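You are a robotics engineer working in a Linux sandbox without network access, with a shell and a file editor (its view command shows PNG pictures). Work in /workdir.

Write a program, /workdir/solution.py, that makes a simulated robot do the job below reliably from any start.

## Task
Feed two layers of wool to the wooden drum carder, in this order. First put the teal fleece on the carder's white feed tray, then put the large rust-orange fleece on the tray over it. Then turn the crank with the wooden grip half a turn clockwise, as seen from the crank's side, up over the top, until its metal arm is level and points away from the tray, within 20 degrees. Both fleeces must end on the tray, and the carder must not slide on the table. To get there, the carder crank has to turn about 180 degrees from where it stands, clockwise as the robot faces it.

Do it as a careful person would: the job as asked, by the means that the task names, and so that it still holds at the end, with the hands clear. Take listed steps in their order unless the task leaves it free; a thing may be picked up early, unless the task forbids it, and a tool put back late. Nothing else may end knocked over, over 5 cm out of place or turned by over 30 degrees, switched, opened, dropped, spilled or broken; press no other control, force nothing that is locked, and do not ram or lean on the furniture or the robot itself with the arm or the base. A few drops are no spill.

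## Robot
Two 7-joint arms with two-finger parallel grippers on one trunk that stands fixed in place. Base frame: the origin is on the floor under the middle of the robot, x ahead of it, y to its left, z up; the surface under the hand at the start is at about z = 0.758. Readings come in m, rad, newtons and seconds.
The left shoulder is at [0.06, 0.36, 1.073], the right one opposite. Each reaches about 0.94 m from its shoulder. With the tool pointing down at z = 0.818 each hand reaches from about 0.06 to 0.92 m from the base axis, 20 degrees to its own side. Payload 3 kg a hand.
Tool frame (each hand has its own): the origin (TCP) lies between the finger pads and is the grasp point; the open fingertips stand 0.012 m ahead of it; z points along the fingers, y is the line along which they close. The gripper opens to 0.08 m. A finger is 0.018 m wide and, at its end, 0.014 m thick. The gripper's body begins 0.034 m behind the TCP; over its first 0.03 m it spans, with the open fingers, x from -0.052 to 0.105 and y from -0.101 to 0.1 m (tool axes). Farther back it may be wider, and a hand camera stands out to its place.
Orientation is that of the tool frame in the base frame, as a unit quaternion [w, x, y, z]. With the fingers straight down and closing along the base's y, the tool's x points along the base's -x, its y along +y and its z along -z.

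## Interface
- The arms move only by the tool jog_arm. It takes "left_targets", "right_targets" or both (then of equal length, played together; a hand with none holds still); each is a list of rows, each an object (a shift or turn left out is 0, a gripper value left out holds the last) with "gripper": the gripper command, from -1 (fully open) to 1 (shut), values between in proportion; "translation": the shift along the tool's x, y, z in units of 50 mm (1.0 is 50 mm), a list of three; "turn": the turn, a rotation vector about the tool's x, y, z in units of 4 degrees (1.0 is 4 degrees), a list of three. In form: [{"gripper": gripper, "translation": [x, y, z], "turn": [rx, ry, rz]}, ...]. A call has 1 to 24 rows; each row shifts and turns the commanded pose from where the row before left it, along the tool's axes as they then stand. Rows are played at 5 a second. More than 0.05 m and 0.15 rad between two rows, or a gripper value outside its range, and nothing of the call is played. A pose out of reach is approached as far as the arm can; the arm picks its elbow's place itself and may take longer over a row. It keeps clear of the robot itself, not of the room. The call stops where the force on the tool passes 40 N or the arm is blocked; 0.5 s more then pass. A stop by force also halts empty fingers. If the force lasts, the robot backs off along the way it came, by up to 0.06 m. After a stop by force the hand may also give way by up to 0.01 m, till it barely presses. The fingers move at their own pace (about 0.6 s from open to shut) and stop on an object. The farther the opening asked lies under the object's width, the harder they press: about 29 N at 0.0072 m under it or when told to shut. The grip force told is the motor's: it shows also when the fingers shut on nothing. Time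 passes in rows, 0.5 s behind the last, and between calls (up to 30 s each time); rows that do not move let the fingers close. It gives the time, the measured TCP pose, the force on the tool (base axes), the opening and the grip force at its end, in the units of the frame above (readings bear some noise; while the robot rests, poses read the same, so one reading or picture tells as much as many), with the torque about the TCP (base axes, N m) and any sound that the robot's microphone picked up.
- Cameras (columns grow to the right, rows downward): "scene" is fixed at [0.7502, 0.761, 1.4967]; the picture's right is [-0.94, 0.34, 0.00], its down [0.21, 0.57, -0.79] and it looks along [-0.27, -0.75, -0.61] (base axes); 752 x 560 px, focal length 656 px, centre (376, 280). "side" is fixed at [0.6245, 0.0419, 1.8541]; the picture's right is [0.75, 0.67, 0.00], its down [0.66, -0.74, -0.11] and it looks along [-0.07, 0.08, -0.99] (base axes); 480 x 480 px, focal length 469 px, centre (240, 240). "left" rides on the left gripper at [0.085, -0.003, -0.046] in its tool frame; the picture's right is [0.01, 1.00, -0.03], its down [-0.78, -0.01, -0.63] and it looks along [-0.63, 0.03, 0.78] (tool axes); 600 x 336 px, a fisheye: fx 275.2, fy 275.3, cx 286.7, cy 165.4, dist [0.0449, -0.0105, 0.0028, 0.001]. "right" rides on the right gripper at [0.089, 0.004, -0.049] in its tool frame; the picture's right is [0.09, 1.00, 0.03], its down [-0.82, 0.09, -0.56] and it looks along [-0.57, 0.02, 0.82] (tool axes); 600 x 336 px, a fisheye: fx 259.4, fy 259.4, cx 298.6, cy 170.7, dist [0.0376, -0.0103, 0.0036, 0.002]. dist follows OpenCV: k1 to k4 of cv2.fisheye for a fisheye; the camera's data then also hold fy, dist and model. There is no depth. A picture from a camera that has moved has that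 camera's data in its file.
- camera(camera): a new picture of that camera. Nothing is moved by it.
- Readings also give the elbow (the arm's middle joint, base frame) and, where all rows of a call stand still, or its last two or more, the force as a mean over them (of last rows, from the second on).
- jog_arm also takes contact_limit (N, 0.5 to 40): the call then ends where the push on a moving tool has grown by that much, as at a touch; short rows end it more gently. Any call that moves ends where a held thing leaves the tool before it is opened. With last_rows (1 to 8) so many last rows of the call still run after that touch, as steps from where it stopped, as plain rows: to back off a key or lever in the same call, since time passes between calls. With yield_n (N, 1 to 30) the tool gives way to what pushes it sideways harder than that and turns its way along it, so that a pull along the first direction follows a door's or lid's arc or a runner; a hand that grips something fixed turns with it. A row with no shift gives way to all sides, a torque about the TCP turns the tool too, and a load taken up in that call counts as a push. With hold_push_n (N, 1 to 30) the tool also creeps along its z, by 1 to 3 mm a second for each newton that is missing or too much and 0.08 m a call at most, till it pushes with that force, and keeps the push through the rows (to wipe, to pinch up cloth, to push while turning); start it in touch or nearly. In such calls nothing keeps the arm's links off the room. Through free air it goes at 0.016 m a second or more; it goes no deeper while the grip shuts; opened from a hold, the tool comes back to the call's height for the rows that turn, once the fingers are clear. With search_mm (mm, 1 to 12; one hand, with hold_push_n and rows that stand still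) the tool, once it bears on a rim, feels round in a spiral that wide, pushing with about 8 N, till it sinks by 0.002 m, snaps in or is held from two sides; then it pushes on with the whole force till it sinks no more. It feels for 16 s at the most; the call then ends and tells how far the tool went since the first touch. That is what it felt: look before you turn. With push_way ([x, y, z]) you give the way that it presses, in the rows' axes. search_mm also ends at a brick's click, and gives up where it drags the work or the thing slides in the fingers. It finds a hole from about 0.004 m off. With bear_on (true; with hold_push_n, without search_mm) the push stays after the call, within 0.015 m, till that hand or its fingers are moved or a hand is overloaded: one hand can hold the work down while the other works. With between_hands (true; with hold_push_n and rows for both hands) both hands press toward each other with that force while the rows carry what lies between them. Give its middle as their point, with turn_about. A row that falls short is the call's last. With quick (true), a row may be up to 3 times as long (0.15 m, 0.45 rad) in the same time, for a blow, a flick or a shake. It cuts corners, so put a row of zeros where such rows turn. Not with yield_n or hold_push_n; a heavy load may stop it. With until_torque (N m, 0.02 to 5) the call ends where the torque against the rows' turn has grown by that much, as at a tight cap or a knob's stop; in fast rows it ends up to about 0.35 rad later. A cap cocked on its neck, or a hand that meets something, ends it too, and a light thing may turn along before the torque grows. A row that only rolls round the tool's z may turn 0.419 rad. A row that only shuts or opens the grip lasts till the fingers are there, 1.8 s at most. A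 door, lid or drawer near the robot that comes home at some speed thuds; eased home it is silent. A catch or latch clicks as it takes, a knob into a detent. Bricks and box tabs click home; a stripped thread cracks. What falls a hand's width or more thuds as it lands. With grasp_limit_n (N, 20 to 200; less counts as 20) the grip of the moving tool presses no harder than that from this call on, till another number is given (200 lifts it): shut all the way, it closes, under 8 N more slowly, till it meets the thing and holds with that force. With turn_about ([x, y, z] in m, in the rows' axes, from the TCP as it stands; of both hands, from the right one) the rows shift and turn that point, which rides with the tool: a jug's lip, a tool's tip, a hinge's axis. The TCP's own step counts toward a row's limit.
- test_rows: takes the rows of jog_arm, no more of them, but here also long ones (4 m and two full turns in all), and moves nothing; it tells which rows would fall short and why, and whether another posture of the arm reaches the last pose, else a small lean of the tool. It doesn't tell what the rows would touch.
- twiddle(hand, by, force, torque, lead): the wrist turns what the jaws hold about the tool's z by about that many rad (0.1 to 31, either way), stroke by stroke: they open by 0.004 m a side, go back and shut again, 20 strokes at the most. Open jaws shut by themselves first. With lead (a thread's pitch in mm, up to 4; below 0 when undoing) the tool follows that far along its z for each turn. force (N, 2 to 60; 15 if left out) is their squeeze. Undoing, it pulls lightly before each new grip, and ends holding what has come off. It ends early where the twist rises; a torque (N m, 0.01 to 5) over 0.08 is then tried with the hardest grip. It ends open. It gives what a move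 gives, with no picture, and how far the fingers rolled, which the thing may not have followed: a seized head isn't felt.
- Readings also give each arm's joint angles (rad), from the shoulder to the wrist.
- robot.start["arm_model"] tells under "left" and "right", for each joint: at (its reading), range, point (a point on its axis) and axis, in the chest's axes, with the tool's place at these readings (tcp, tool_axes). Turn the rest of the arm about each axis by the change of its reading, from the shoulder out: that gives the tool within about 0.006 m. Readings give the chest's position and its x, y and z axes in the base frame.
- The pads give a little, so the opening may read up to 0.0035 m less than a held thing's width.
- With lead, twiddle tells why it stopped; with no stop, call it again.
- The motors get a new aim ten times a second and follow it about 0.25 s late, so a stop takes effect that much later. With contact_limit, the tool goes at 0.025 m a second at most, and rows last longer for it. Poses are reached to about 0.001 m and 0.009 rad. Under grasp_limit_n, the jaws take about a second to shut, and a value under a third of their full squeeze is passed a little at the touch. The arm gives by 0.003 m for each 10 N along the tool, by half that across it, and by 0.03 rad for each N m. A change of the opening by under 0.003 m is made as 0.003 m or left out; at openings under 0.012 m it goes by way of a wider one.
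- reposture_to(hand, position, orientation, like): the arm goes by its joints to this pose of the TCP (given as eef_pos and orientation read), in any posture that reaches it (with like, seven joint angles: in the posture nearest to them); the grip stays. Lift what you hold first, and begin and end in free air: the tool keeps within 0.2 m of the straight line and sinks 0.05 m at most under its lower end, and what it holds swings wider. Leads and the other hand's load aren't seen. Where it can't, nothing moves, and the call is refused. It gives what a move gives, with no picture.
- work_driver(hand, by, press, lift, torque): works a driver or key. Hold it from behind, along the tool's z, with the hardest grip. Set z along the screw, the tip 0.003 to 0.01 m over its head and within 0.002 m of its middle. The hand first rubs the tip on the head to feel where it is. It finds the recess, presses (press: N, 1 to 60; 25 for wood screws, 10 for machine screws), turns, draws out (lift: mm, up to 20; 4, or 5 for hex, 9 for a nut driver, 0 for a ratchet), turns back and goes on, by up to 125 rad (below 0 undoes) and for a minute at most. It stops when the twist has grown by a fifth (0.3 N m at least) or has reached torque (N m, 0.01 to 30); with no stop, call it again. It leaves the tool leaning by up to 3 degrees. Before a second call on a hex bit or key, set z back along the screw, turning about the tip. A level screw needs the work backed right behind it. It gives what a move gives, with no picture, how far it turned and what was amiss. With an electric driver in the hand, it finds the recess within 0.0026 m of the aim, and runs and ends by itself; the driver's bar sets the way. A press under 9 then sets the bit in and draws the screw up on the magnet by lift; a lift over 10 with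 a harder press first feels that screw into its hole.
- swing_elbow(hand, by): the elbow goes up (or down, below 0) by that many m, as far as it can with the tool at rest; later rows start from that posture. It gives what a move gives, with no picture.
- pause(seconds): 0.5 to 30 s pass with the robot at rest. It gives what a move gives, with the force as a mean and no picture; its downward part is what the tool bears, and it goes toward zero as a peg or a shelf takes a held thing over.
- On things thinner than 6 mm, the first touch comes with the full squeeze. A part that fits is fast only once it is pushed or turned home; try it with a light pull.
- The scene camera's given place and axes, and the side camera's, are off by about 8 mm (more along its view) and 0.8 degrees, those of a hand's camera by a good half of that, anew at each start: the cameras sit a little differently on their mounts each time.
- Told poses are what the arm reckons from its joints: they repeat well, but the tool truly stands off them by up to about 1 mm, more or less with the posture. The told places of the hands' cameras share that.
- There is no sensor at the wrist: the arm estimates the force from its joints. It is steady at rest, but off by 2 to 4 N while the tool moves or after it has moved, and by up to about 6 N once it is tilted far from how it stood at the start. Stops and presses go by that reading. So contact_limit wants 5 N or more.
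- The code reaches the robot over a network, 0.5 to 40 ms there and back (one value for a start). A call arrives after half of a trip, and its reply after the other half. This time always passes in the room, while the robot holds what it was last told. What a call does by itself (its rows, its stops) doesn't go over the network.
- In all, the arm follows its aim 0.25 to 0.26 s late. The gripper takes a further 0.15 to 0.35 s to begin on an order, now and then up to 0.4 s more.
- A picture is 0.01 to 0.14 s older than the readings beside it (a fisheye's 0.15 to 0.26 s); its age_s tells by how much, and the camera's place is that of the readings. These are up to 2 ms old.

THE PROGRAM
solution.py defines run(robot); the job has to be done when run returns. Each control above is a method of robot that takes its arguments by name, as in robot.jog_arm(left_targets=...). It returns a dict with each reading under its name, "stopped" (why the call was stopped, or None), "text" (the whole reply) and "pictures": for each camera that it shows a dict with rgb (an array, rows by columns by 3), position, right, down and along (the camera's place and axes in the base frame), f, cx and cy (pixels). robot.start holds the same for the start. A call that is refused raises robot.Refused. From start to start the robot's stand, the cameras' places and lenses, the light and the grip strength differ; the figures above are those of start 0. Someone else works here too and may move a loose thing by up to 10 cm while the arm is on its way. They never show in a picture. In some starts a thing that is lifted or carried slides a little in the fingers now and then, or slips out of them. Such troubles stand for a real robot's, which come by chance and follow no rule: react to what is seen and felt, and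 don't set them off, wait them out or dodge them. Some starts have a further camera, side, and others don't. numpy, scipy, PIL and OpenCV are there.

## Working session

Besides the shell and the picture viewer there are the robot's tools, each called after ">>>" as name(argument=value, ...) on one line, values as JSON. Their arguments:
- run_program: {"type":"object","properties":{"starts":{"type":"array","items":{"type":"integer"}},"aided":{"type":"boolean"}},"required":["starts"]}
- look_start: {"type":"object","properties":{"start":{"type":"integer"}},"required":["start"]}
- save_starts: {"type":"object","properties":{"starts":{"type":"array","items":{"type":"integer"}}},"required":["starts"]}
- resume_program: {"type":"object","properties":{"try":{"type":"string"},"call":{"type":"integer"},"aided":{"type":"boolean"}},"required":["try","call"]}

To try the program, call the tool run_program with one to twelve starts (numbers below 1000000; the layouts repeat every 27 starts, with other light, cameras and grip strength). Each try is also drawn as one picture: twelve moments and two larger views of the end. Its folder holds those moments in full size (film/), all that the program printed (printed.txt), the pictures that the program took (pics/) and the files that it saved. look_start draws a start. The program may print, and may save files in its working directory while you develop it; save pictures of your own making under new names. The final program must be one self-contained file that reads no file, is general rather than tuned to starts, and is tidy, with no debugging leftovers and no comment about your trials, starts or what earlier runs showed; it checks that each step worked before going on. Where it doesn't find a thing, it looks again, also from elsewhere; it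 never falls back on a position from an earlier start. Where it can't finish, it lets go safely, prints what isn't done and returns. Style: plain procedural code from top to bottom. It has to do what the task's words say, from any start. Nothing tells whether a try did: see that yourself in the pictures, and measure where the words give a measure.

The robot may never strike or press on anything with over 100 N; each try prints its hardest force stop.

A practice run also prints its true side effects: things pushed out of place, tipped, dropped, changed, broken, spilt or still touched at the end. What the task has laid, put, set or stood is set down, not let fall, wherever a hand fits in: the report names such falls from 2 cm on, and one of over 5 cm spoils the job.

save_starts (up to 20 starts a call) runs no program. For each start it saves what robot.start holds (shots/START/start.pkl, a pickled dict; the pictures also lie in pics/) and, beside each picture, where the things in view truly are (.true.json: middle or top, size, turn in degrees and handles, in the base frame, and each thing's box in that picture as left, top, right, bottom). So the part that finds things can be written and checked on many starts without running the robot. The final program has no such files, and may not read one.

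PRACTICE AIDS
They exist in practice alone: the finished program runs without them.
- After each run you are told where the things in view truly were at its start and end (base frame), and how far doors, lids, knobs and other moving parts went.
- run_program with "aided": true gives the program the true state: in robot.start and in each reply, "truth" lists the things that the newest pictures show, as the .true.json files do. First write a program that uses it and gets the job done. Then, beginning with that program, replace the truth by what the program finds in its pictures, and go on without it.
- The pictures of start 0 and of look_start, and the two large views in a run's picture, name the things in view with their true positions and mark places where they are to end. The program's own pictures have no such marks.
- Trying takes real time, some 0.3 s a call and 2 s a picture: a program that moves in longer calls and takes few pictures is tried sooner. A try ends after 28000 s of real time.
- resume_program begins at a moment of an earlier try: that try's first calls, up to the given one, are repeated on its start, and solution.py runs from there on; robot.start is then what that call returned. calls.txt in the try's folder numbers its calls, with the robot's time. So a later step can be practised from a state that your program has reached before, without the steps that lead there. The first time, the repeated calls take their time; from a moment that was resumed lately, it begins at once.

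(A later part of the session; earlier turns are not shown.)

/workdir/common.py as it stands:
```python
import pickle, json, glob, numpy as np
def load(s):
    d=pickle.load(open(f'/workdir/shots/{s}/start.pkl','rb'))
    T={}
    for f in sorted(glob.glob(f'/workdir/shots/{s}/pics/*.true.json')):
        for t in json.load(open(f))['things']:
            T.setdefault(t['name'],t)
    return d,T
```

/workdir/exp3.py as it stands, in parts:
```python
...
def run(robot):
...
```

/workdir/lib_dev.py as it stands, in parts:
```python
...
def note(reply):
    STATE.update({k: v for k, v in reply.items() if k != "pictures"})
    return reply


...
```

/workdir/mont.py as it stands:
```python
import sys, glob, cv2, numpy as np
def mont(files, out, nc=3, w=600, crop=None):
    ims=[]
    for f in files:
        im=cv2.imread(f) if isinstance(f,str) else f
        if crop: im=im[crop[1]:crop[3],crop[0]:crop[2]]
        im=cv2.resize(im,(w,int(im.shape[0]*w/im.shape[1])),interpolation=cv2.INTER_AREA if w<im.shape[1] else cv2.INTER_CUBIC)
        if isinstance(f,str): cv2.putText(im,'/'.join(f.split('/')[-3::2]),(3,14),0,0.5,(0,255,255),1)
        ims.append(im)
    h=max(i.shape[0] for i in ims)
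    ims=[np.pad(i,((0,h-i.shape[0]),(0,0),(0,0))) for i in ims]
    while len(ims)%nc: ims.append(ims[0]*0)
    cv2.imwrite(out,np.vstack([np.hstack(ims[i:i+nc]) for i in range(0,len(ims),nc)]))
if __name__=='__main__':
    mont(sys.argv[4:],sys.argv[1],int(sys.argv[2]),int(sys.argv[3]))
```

```bash
cd /workdir; for s in 7 12 1 4; do echo == $s; grep "CLOTH" runs/005_start$s/printed.txt | grep -v "0\.17 \|0\.08 \|0\.03 \|table\|end" | cut -c10-300 | sed 's/ own.*hull/ hull/'; grep -c "stop st" runs/005_start$s/printed.txt; done; cat > tagm.py <<'E'
import sys,pickle,cv2,numpy as np
from mont import mont
out,nc,w,tags=sys.argv[1],int(sys.argv[2]),int(sys.argv[3]),sys.argv[4].split(',')
ims=[]
for r in sys.argv[5:]:
    for s in pickle.load(open(r+'/shots.pkl','rb')):
        if s['tag'] in tags or tags==['all']:
            im=np.ascontiguousarray(s['pic']['rgb'][...,::-1]); cv2.putText(im,r.split('/')[-1]+' '+s['tag'],(3,18),0,0.6,(0,255,255),2); ims.append(im)
mont(ims,out,nc,w)
E
python3 tagm.py v/a.jpg 4 450 survey,teallaid,rustlaid,end runs/005_*
```

```text
== 7
tealtouch teal c [-0.4   -0.137 -0.096] hull [[-0.332, -0.212], [-0.344, -0.052], [-0.468, -0.061], [-0.457, -0.221]] top -0.096 1.0
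tealdown teal c [0.    0.026 0.013] hull [[0.057, 0.01], [0.048, 0.064], [-0.057, 0.052], [-0.04, -0.019]] top 0.046 0.35
teallaid teal c [0.003 0.025 0.005] hull [[0.068, -0.022], [0.054, 0.108], [-0.068, 0.09], [-0.049, -0.04]] top 0.016 0.87
rusttouch rust c [-0.4    0.134 -0.096] hull [[-0.307, 0.006], [-0.308, 0.264], [-0.493, 0.263], [-0.493, 0.006]] top -0.096 1.0
rusthang rust c [ 0.002 -0.022  0.099] hull [[0.078, 0.016], [-0.071, 0.022], [-0.09, -0.04], [0.091, -0.035]] top 0.167 0.2
rustdown rust c [0.002 0.049 0.018] hull [[0.09, -0.018], [0.083, 0.119], [-0.079, 0.115], [-0.084, -0.046]] top 0.041 0.56
rustdown teal c [0.003 0.025 0.004] hull [[0.069, -0.025], [0.054, 0.108], [-0.069, 0.089], [-0.047, -0.038]] top 0.014 0.87
rustlaid rust c [0.002 0.032 0.013] hull [[0.097, -0.056], [0.087, 0.104], [-0.09, 0.095], [-0.084, -0.067]] top 0.027 0.64
rustlaid teal c [0.003 0.008 0.004] hull [[0.071, -0.037], [0.053, 0.09], [-0.07, 0.069], [-0.048, -0.054]] top 0.013 0.85
2
== 12
tealtouch teal c [-0.4   -0.136 -0.096] hull [[-0.332, -0.211], [-0.343, -0.051], [-0.468, -0.06], [-0.456, -0.22]] top -0.096 1.0
tealdown teal c [-0.     0.02   0.014] hull [[0.047, -0.019], [0.05, 0.06], [-0.054, 0.058], [-0.045, -0.025]] top 0.043 0.39
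teallaid teal c [-0.     0.014  0.004] hull [[0.065, -0.063], [0.057, 0.096], [-0.067, 0.089], [-0.058, -0.069]] top 0.005 1.0
rusttouch rust c [-0.4    0.135 -0.096] hull [[-0.307, 0.006], [-0.308, 0.264], [-0.494, 0.264], [-0.493, 0.006]] top -0.096 1.0
rustheld rust c [-0.401  0.172  0.185] hull [[-0.311, 0.182], [-0.47, 0.237], [-0.491, 0.175], [-0.334, 0.117]] top 0.252 0.17
rusthang rust c [ 0.003 -0.046  0.102] hull [[0.089, -0.029], [-0.061, 0.013], [-0.084, -0.045], [0.095, -0.085]] top 0.168 0.16
rustdown rust c [-0.001  0.027  0.017] hull [[0.09, -0.07], [0.08, 0.092], [-0.082, 0.092], [-0.095, -0.069]] top 0.055 0.61
rustdown teal c [-0.001  0.012  0.003] hull [[0.065, -0.064], [0.056, 0.095], [-0.068, 0.087], [-0.057, -0.071]] top 0.004 1.0
rustlaid rust c [-0.003  0.031  0.016] hull [[0.089, -0.069], [0.085, 0.104], [-0.095, 0.096], [-0.096, -0.068]] top 0.046 0.66
rustlaid teal c [-0.001  0.012  0.003] hull [[0.065, -0.064], [0.058, 0.094], [-0.068, 0.088], [-0.059, -0.07]] top 0.004 1.0
2
== 1
tealtouch teal c [-0.399 -0.137 -0.096] hull [[-0.331, -0.212], [-0.344, -0.053], [-0.468, -0.061], [-0.456, -0.221]] top -0.096 1.0
tealheld teal c [-0.398 -0.136  0.132] hull [[-0.339, -0.151], [-0.343, -0.11], [-0.461, -0.124], [-0.455, -0.164]] top 0.173 0.19
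tealdown teal c [-0.001  0.022  0.018] hull [[0.055, -0.003], [0.055, 0.067], [-0.067, 0.053], [-0.05, -0.015]] top 0.053 0.4
teallaid teal c [-0.002  0.031  0.013] hull [[0.064, 0.001], [0.055, 0.095], [-0.069, 0.081], [-0.059, -0.015]] top 0.034 0.64
rusttouch rust c [-0.4    0.134 -0.096] hull [[-0.306, 0.006], [-0.308, 0.263], [-0.493, 0.263], [-0.493, 0.004]] top -0.096 1.0
rustheld rust c [-0.399  0.169  0.187] hull [[-0.311, 0.177], [-0.469, 0.235], [-0.488, 0.171], [-0.333, 0.113]] top 0.253 0.17
rusthang rust c [ 0.    -0.033  0.103] hull [[0.088, -0.017], [-0.065, 0.026], [-0.091, -0.041], [0.081, -0.08]] top 0.168 0.17
rustdown rust c [-0.003  0.039  0.02 ] hull [[0.087, 0.089], [-0.079, 0.11], [-0.095, -0.045], [0.081, -0.057]] top 0.052 0.57
rustdown teal c [-0.006  0.033  0.007] hull [[0.064, 0.002], [0.038, 0.108], [-0.082, 0.078], [-0.058, -0.021]] top 0.021 0.71
rustlaid rust c [-0.002  0.038  0.018] hull [[0.095, 0.096], [-0.087, 0.113], [-0.097, -0.047], [0.082, -0.06]] top 0.035 0.64
rustlaid teal c [-0.007  0.031  0.008] hull [[0.063, 0.001], [0.038, 0.104], [-0.082, 0.074], [-0.058, -0.023]] top 0.023 0.69
2
== 4
tealtouch teal c [-0.4   -0.138 -0.096] hull [[-0.331, -0.212], [-0.344, -0.053], [-0.468, -0.062], [-0.456, -0.222]] top -0.096 1.0
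tealheld teal c [-0.4   -0.136  0.127] hull [[-0.341, -0.148], [-0.347, -0.109], [-0.454, -0.116], [-0.455, -0.15]] top 0.167 0.18
tealdown teal c [0.001 0.025 0.013] hull [[0.051, -0.01], [0.047, 0.063], [-0.052, 0.058], [-0.045, -0.015]] top 0.04 0.35
teallaid teal c [0.    0.022 0.003] hull [[0.068, -0.052], [0.055, 0.107], [-0.068, 0.096], [-0.055, -0.062]] top 0.005 1.0
rusttouch rust c [-0.401  0.134 -0.096] hull [[-0.307, 0.004], [-0.308, 0.262], [-0.494, 0.262], [-0.493, 0.004]] top -0.096 1.0
rustheld rust c [-0.399  0.185  0.194] hull [[-0.32, 0.217], [-0.471, 0.23], [-0.486, 0.164], [-0.314, 0.156]] top 0.268 0.17
rusthang rust c [ 0.003 -0.027  0.109] hull [[0.083, 0.002], [-0.062, 0.027], [-0.077, -0.045], [0.091, -0.042]] top 0.184 0.22
rustdown rust c [-0.     0.056  0.015] hull [[0.095, -0.016], [0.062, 0.141], [-0.084, 0.123], [-0.084, -0.053]] top 0.048 0.64
rustdown teal c [0.001 0.024 0.003] hull [[0.067, -0.052], [0.058, 0.108], [-0.067, 0.098], [-0.056, -0.058]] top 0.004 1.0
rustlaid rust c [-0.002  0.058  0.015] hull [[0.096, -0.014], [0.07, 0.134], [-0.097, 0.113], [-0.084, -0.054]] top 0.046 0.66
rustlaid teal c [0.001 0.024 0.003] hull [[0.067, -0.052], [0.057, 0.108], [-0.067, 0.098], [-0.055, -0.059]] top 0.004 1.0
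2
```

View /workdir/v/a.jpg

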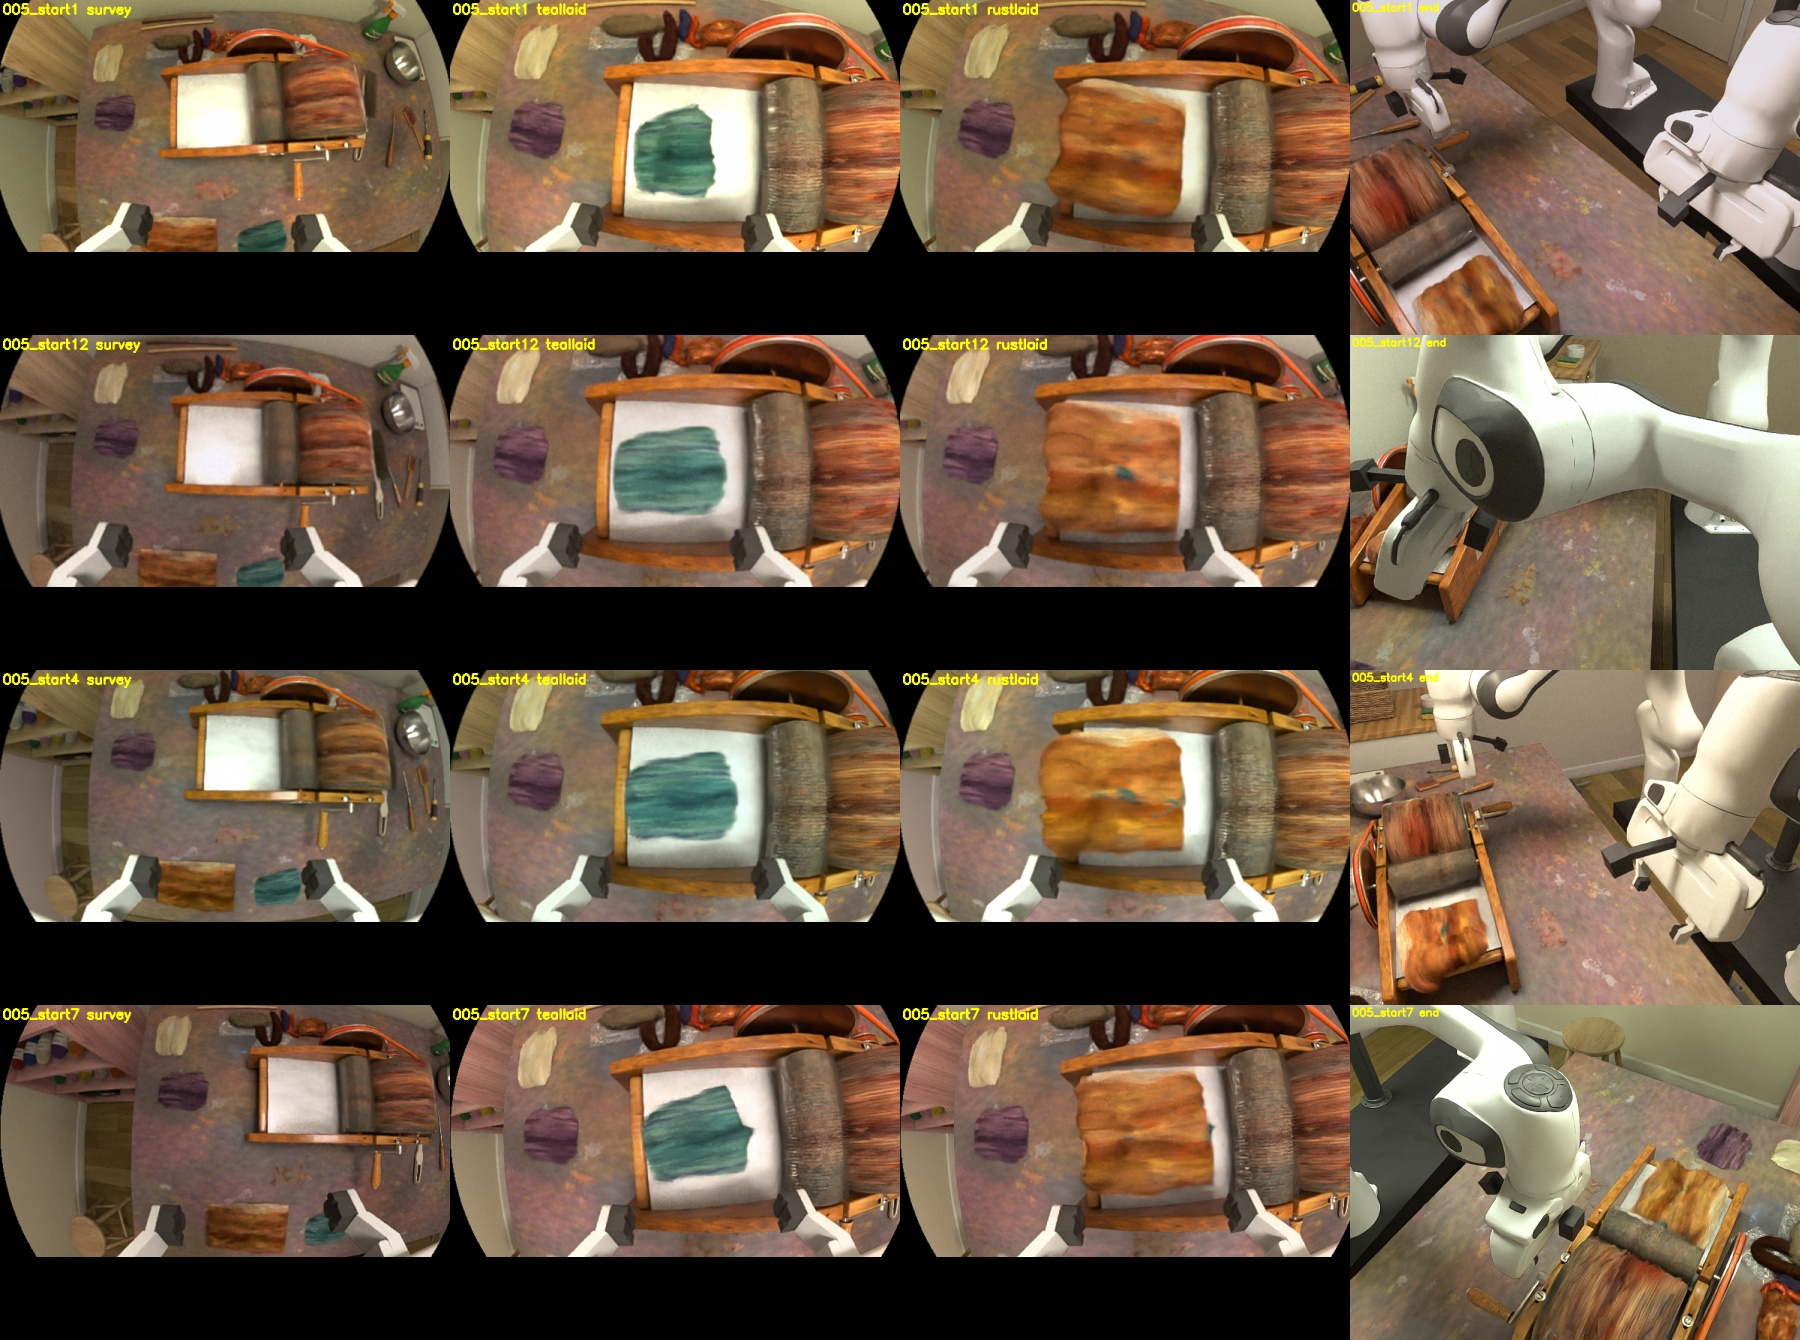

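```bash
cd /workdir; cat > geo.py <<'E'
import pickle, glob, cv2, numpy as np
from scipy.spatial.transform import Rotation
from common import load
def project(pic, pts):
    d = np.asarray(pts, float) - pic["position"]
    x, y, z = d @ pic["right"], d @ pic["down"], d @ pic["along"]
    if pic.get("model") == "fisheye":
        r = np.maximum(np.hypot(x, y), 1e-9)
        t = np.arctan2(r, z)
        s = t * np.polyval(np.r_[pic["dist"][::-1], 1.0], t * t) / r
    else:
        s = 1 / np.maximum(z, 1e-6)
    return np.stack([pic["cx"] + pic["f"] * x * s, pic["cy"] + pic.get("fy", pic["f"]) * y * s], -1)
def sample(pic, pts):
    uv = project(pic, pts).astype(np.float32)
    return cv2.remap(pic["rgb"], uv[..., 0], uv[..., 1], cv2.INTER_LINEAR)
def carder_truth(start):
    d,T=load(start%27)
    O=np.array(T["carder feed tray"]["top"]); piv=np.array(T["carder crank"]["pivot"]); d=O-piv
    yaw=np.arctan2(d[1], d[0]) - np.arctan2(0.285, 0.139)
    return O,Rotation.from_rotvec([0,0,yaw]).as_matrix(),np.degrees(yaw),T
def shots(run):
    return pickle.load(open(run+'/shots.pkl','rb')), int(run.split('start')[-1])
E
python3 - <<'E'
from geo import *
from mont import mont
# geometry consistency
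A=[]
for s in range(40):
    O,C,yaw,T=carder_truth(s)
    ax=np.array(T['carder crank']['axis']); dr=np.array(T['carding drum']['pivot'])-T['carder crank']['pivot']
    A.append([yaw-90-T['carder feed tray']['yaw'],yaw-np.degrees(np.arcsin(ax[1])),*((np.array(T['carder crank']['pivot'])-O)@C),*((np.array(T['wooden crank grip']['centre'])-O)@C),T['teal wool fleece']['centre'][2]-O[2]])
print(np.round(np.mean(A,0),4),np.round(np.std(A,0),4))
ims=[]
for r in sorted(glob.glob('runs/005_*')):
    S,st=shots(r);O,C,yaw,T=carder_truth(st)
    for s in S:
        if s['tag']=='tray':
            X,Y=np.meshgrid(np.arange(150,-150,-1)/1000,np.arange(170,-170,-1)/1000,indexing='ij')
            im=sample(s['pic'],O+np.stack([X,Y,0*X],-1)@C.T)
            b=im.min(-1).astype(float)
            px=b[:,110:200].mean(1); py=b[100:200].mean(0)
            g=np.gradient(px);h=np.gradient(py)
            print(r,'far',150-g[:100].argmax(),'near',150-200-g[200:].argmin(),'end',170-h[:120].argmax(),'roller',170-200-h[200:].argmin())
            ims.append(im[...,::-1])
mont(ims,'v/a.jpg',4,400)
E
python3 tagm.py v/b.jpg 3 600 crank,crankend runs/005_start7 runs/005_start4
```

```text
Traceback (most recent call last):
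  File "<stdin>", line 7, in <module>
KeyError: 'carding drum'
```

View /workdir/v/a.jpg

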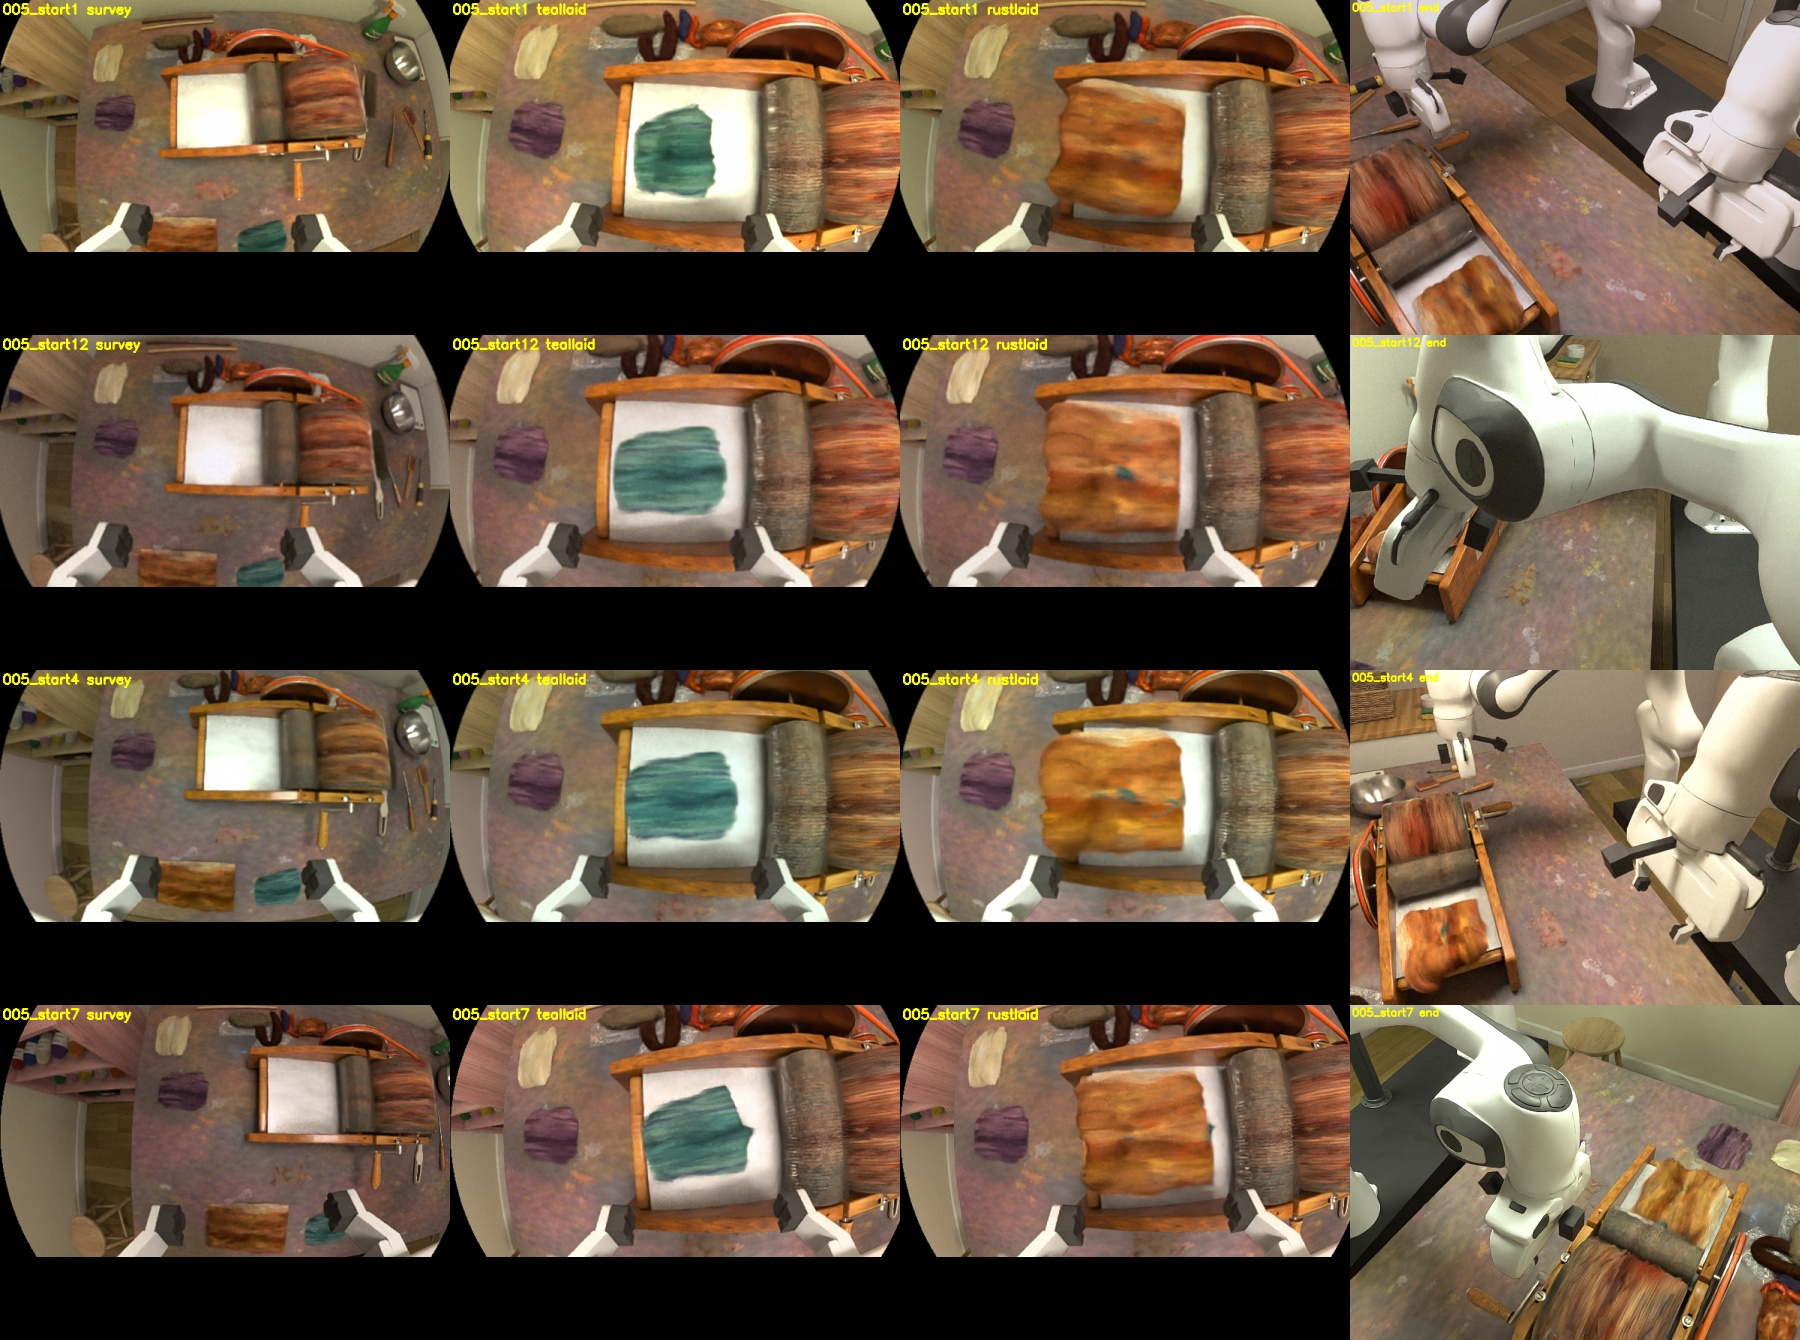

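View /workdir/v/b.jpg

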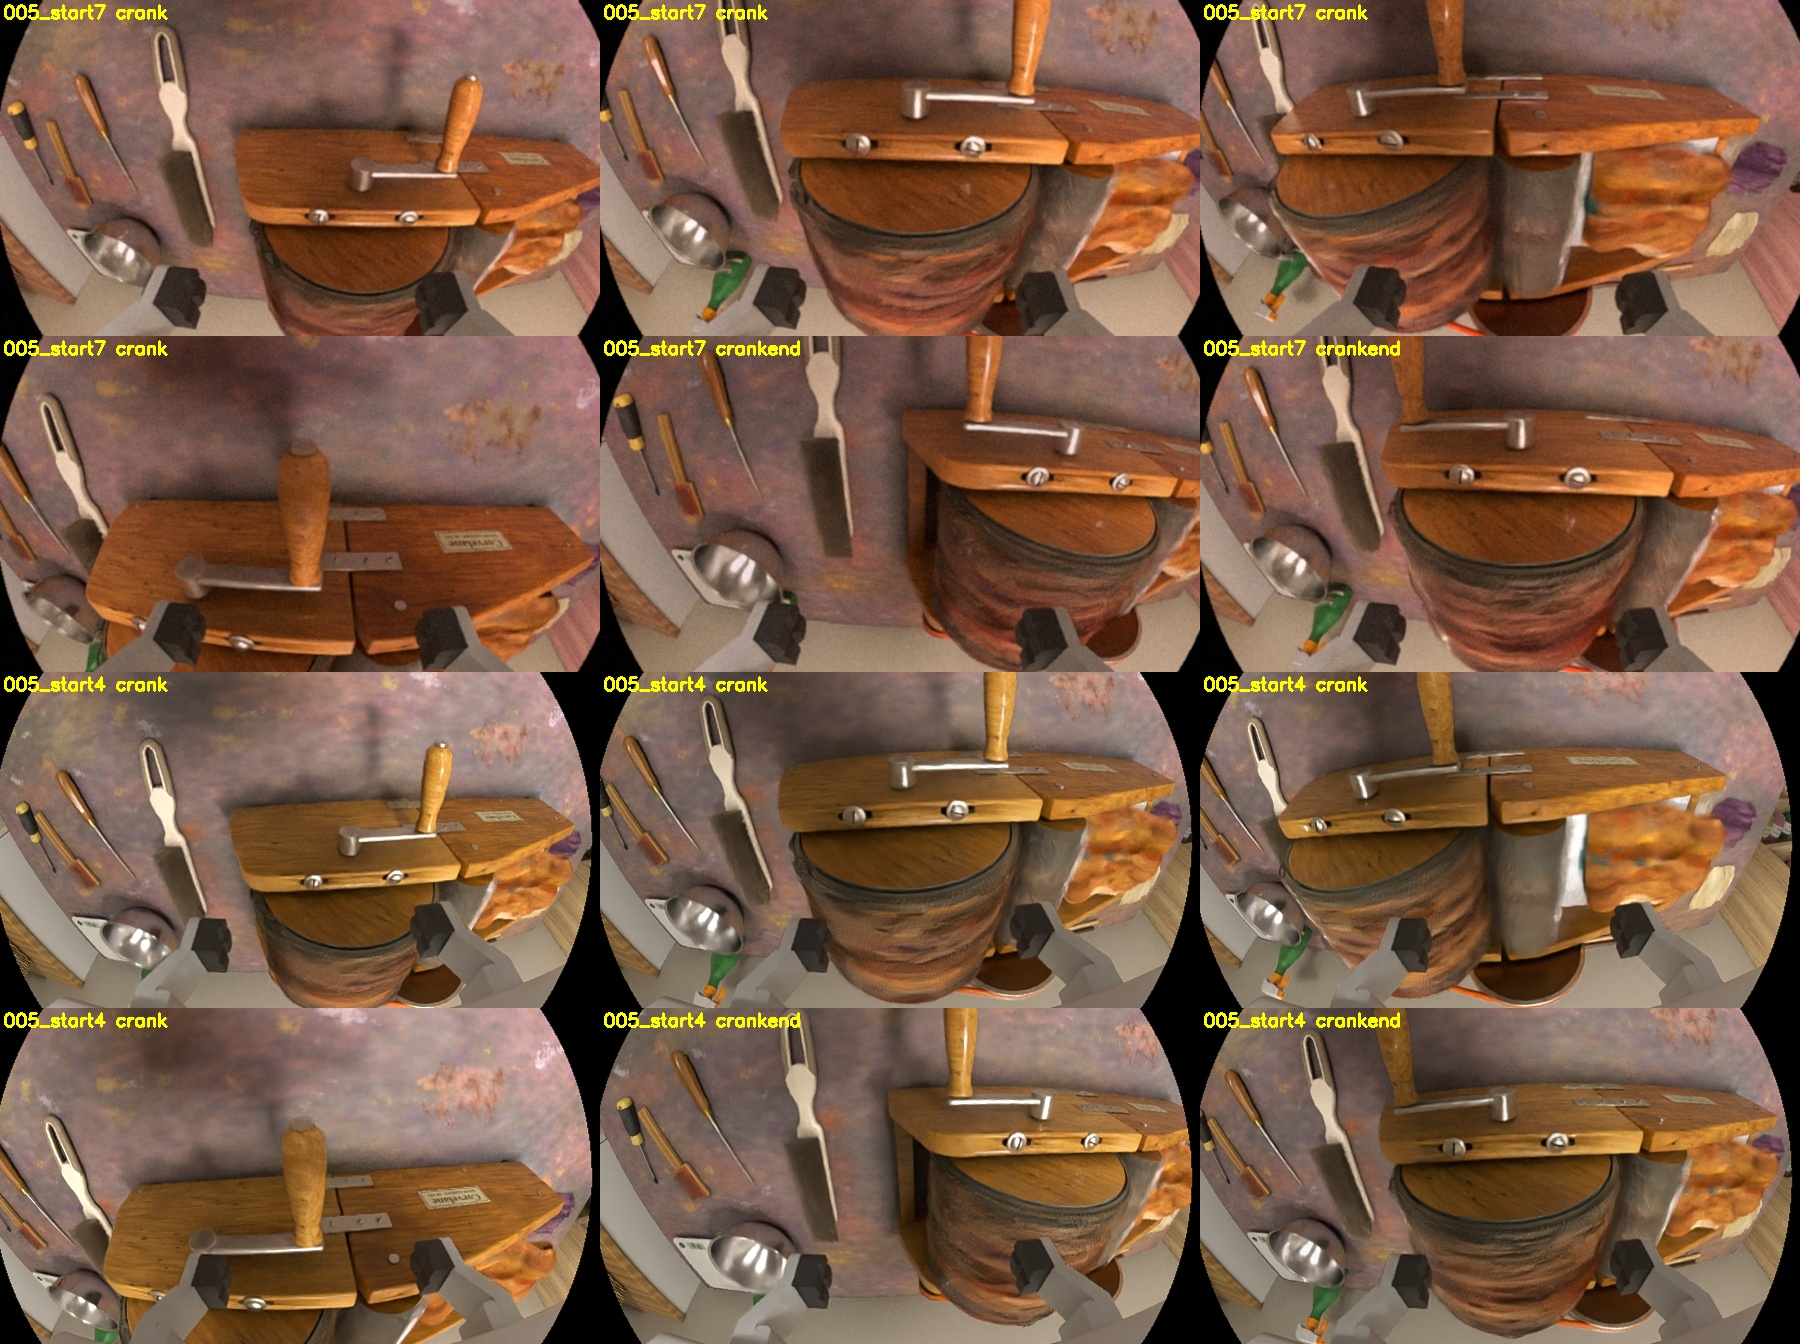

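```bash
cd /workdir; python3 - <<'E'
from geo import *
from mont import mont
A=[]
for s in range(40):
    O,C,yaw,T=carder_truth(s)
    ax=np.array(T['carder crank']['axis'])
    A.append([yaw-90-T['carder feed tray']['yaw'],yaw-np.degrees(np.arcsin(ax[1])),*((np.array(T['carder crank']['pivot'])-O)@C),*((np.array(T['carder crank']['handles'][0])-O)@C),T['teal wool fleece']['centre'][2]-O[2]])
print(np.round(np.mean(A,0),4),np.round(np.std(A,0),4))
ims=[]
for r in sorted(glob.glob('runs/005_*')):
    S,st=shots(r);O,C,yaw,T=carder_truth(st)
    for s in S:
        if s['tag']=='tray':
            X,Y=np.meshgrid(np.arange(150,-150,-1)/1000,np.arange(170,-170,-1)/1000,indexing='ij')
            im=sample(s['pic'],O+np.stack([X,Y,0*X],-1)@C.T)
            b=im.min(-1).astype(float)
            px=b[:,110:200].mean(1); py=b[100:200].mean(0)
            g=np.gradient(px);h=np.gradient(py)
            print(r,'far',150-g[:100].argmax(),'near',150-200-g[200:].argmin(),'end',170-h[:120].argmax(),'roller',170-200-h[200:].argmin(), im[100:200,110:200].mean((0,1)).round())
            ims.append(im[...,::-1])
mont(ims,'v/a.jpg',4,340)
E
```

```text
[-0.1736 -0.1583 -0.1392 -0.2854  0.0365 -0.1943 -0.2005  0.0365 -0.0959] [3.168e-01 1.785e-01 2.000e-04 4.000e-04 5.000e-04 4.000e-04 4.000e-04
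 5.000e-04 4.000e-04]
runs/005_start1 far 105 near -94 end 98 roller -92 [255. 255. 254.]
runs/005_start1 far 100 near -142 end 101 roller -91 [255. 255. 254.]
runs/005_start12 far 106 near -97 end 95 roller -99 [236. 232. 239.]
runs/005_start12 far 104 near -97 end 96 roller -99 [238. 235. 240.]
runs/005_start4 far 102 near -100 end 91 roller -101 [255. 255. 255.]
runs/005_start4 far 99 near -100 end 93 roller -98 [255. 255. 255.]
runs/005_start7 far 104 near -100 end 96 roller -102 [252. 243. 238.]
runs/005_start7 far 101 near -102 end 97 roller -100 [255. 255. 255.]
```

View /workdir/v/a.jpg

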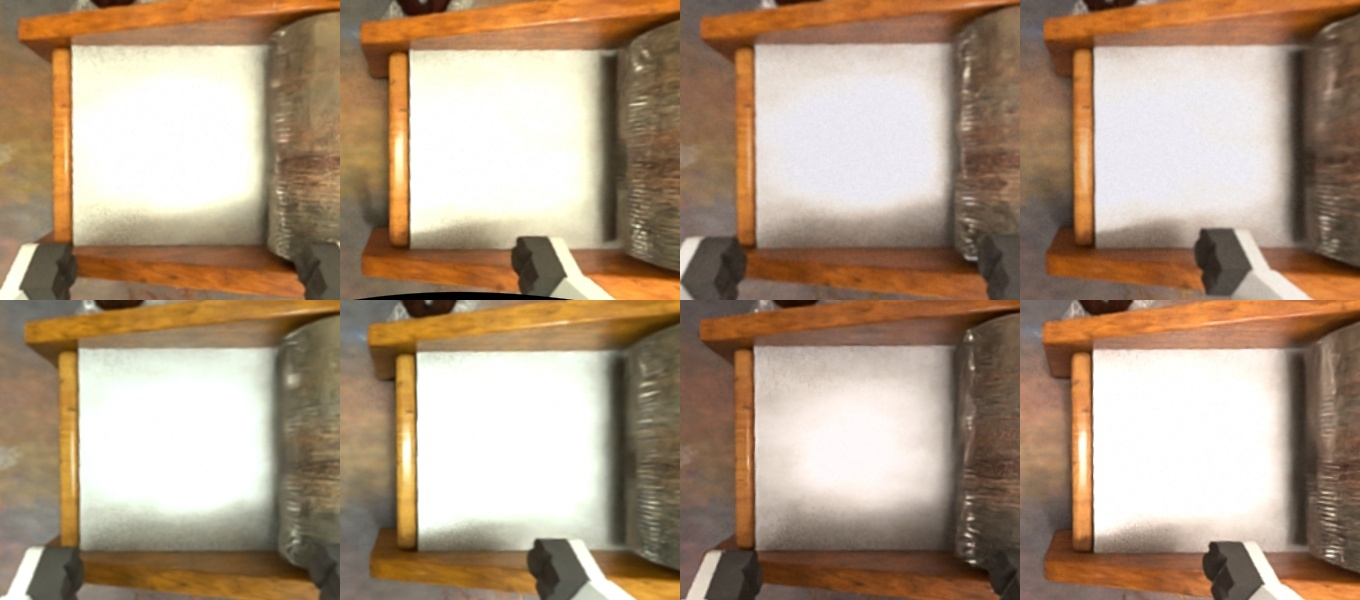

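```bash
cd /workdir; python3 - <<'E'
from geo import *
np.set_printoptions(linewidth=200,precision=2,suppress=True)
def feat(im):
    l=np.log(im.astype(float)+6); return np.stack([l[...,0]-l[...,1],l[...,1]-l[...,2],l[...,0]-l[...,2]],-1).reshape(-1,3)
def patch(pic,O,C,c,h):
    X,Y=np.meshgrid(np.linspace(-h[0],h[0],30)+c[0],np.linspace(-h[1],h[1],30)+c[1])
    P=O+np.stack([X,Y,0*X+c[2]],-1)@C.T
    uv=project(pic,P).reshape(-1,2); ok=(uv[:,0]>40)&(uv[:,0]<560)&(uv[:,1]>2)&(uv[:,1]<230)
    f=feat(sample(pic,P))[ok]
    return f if len(f)>200 else None
def rep(name,pic,O,C):
    t=patch(pic,O,C,(-0.24,0.1,-0.098),(0.07,0.22))
    if t is None: return
    m=np.median(t,0); out=f'{name:22s} table {m} hi {np.percentile(t-m,98,axis=0)} lo {np.percentile(t-m,2,axis=0)[0]:.2f}'
    f=patch(pic,O,C,(-0.4,-0.136,-0.096),(0.04,0.06))
    if f is not None: out+=f' teal rg {np.percentile(f-m,[50,95],axis=0)[:,0]}'
    f=patch(pic,O,C,(-0.41,0.134,-0.096),(0.07,0.11))
    if f is not None: out+=f' rust {np.percentile(f-m,5,axis=0)} {np.median(f-m,0)[2]:.2f}'
    f=patch(pic,O,C,(-0.2,-0.2,0.04),(0.03,0.004))
    if f is not None: out+=f' grip {np.median(f-m,0)[2]:.2f}'
    print(out)
for r in sorted(glob.glob('runs/005_*')):
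    S,st=shots(r);O,C,yaw,T=carder_truth(st)
    for s in S:
        if s['tag'] in('survey','table','rust0.17'): rep(r[5:]+s['tag'],s['pic'],O,C)
for st in range(0,40,2):
    d,_=load(st);O,C,yaw,T=carder_truth(st)
    rep(str(st),d['pictures']['left'],O,C)
E
python3 tagm.py v/b.jpg 5 380 table,teal0.17,teal0.08,teal0.03,tealtouch,rust0.17,rust0.08,rust0.03,rusttouch,rustheld runs/005_start7 runs/005_start4 runs/005_start12
```

```text
005_start1table        table [0.22 0.22 0.43] hi [0.17 0.11 0.29] lo -0.09 teal rg [-0.67 -0.51] rust [0.25 0.48 0.75] 0.93 grip 0.71
005_start1rust0.17     table [0.23 0.21 0.44] hi [0.19 0.16 0.32] lo -0.08 teal rg [-0.02  0.04] rust [0.22 0.47 0.73] 0.95
005_start12table       table [0.22 0.1  0.32] hi [0.11 0.25 0.29] lo -0.08 teal rg [-0.52 -0.43] rust [0.25 0.41 0.68] 0.84 grip 0.89
005_start12rust0.17    table [0.22 0.09 0.31] hi [0.11 0.22 0.29] lo -0.07 teal rg [-0.01  0.03] rust [0.11 0.24 0.32] 0.83
005_start4survey       table [0.11 0.1  0.21] hi [0.13 0.1  0.21] lo -0.06 grip 0.91
005_start4table        table [0.12 0.09 0.22] hi [0.12 0.1  0.2 ] lo -0.07 teal rg [-0.61 -0.46] rust [0.21 0.44 0.66] 1.19 grip 0.97
005_start4rust0.17     table [0.13 0.09 0.23] hi [0.13 0.14 0.23] lo -0.06 teal rg [-0.01  0.03] rust [0.23 0.69 0.95] 1.21
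005_start7survey       table [0.21 0.08 0.28] hi [0.11 0.16 0.24] lo -0.07 grip 0.76
005_start7table        table [0.23 0.07 0.29] hi [0.1  0.18 0.24] lo -0.08 teal rg [-0.57 -0.44] rust [0.22 0.51 0.77] 0.96 grip 0.87
005_start7rust0.17     table [0.23 0.07 0.3 ] hi [0.1  0.19 0.23] lo -0.06 teal rg [0.   0.05] rust [0.19 0.51 0.73] 0.94
0                      table [0.19 0.17 0.36] hi [0.11 0.3  0.37] lo -0.08 grip 0.68
2                      table [0.17 0.02 0.19] hi [0.13 0.11 0.2 ] lo -0.08 grip 0.70
4                      table [0.12 0.09 0.21] hi [0.11 0.1  0.21] lo -0.07 grip 0.84
6                      table [0.27 0.08 0.36] hi [0.14 0.07 0.18] lo -0.07 teal rg [-0.66 -0.5 ] rust [0.24 0.33 0.56] 1.09 grip 0.75
8                      table [0.23 0.07 0.3 ] hi [0.16 0.23 0.37] lo -0.05 grip 1.07
10                     table [0.23 0.09 0.32] hi [0.12 0.08 0.18] lo -0.07 grip 0.78
12                     table [0.2 0.1 0.3] hi [0.1  0.23 0.29] lo -0.07 grip 0.82
14                     table [0.24 0.06 0.3 ] hi [0.11 0.18 0.27] lo -0.07 grip 0.86
16                     table [0.17 0.17 0.34] hi [0.13 0.17 0.29] lo -0.06 teal rg [-0.54 -0.39] rust [0.25 0.53 0.8 ] 0.96 grip 0.72
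18                     table [0.23 0.2  0.43] hi [0.12 0.15 0.25] lo -0.08 grip 0.57
20                     table [0.16 0.04 0.2 ] hi [0.1  0.18 0.26] lo -0.07 teal rg [-0.58 -0.44] rust [0.24 0.48 0.74] 0.90 grip 0.75
22                     table [0.08 0.12 0.19] hi [0.1  0.24 0.31] lo -0.06 grip 0.97
24                     table [0.19 0.02 0.22] hi [0.18 0.15 0.32] lo -0.07 grip 1.37
26                     table [0.18 0.08 0.25] hi [0.14 0.22 0.32] lo -0.05 grip 0.96
28                     table [0.21 0.06 0.27] hi [0.1  0.17 0.21] lo -0.07 teal rg [-0.64 -0.48] rust [0.31 0.38 0.73] 0.86 grip 0.86
30                     table [0.23 0.06 0.28] hi [0.2  0.19 0.4 ] lo -0.06 grip 0.99
32                     table [0.18 0.12 0.3 ] hi [0.17 0.08 0.19] lo -0.08 grip 0.93
34                     table [0.2  0.03 0.23] hi [0.13 0.24 0.32] lo -0.08 rust [0.32 0.73 1.11] 1.32 grip 1.34
36                     table [0.17 0.04 0.21] hi [0.1  0.3  0.36] lo -0.08 teal rg [-0.69 -0.51] rust [0.24 0.43 0.69] 1.10 grip 1.17
38                     table [0.25 0.12 0.38] hi [0.12 0.22 0.32] lo -0.09 grip 0.79
```

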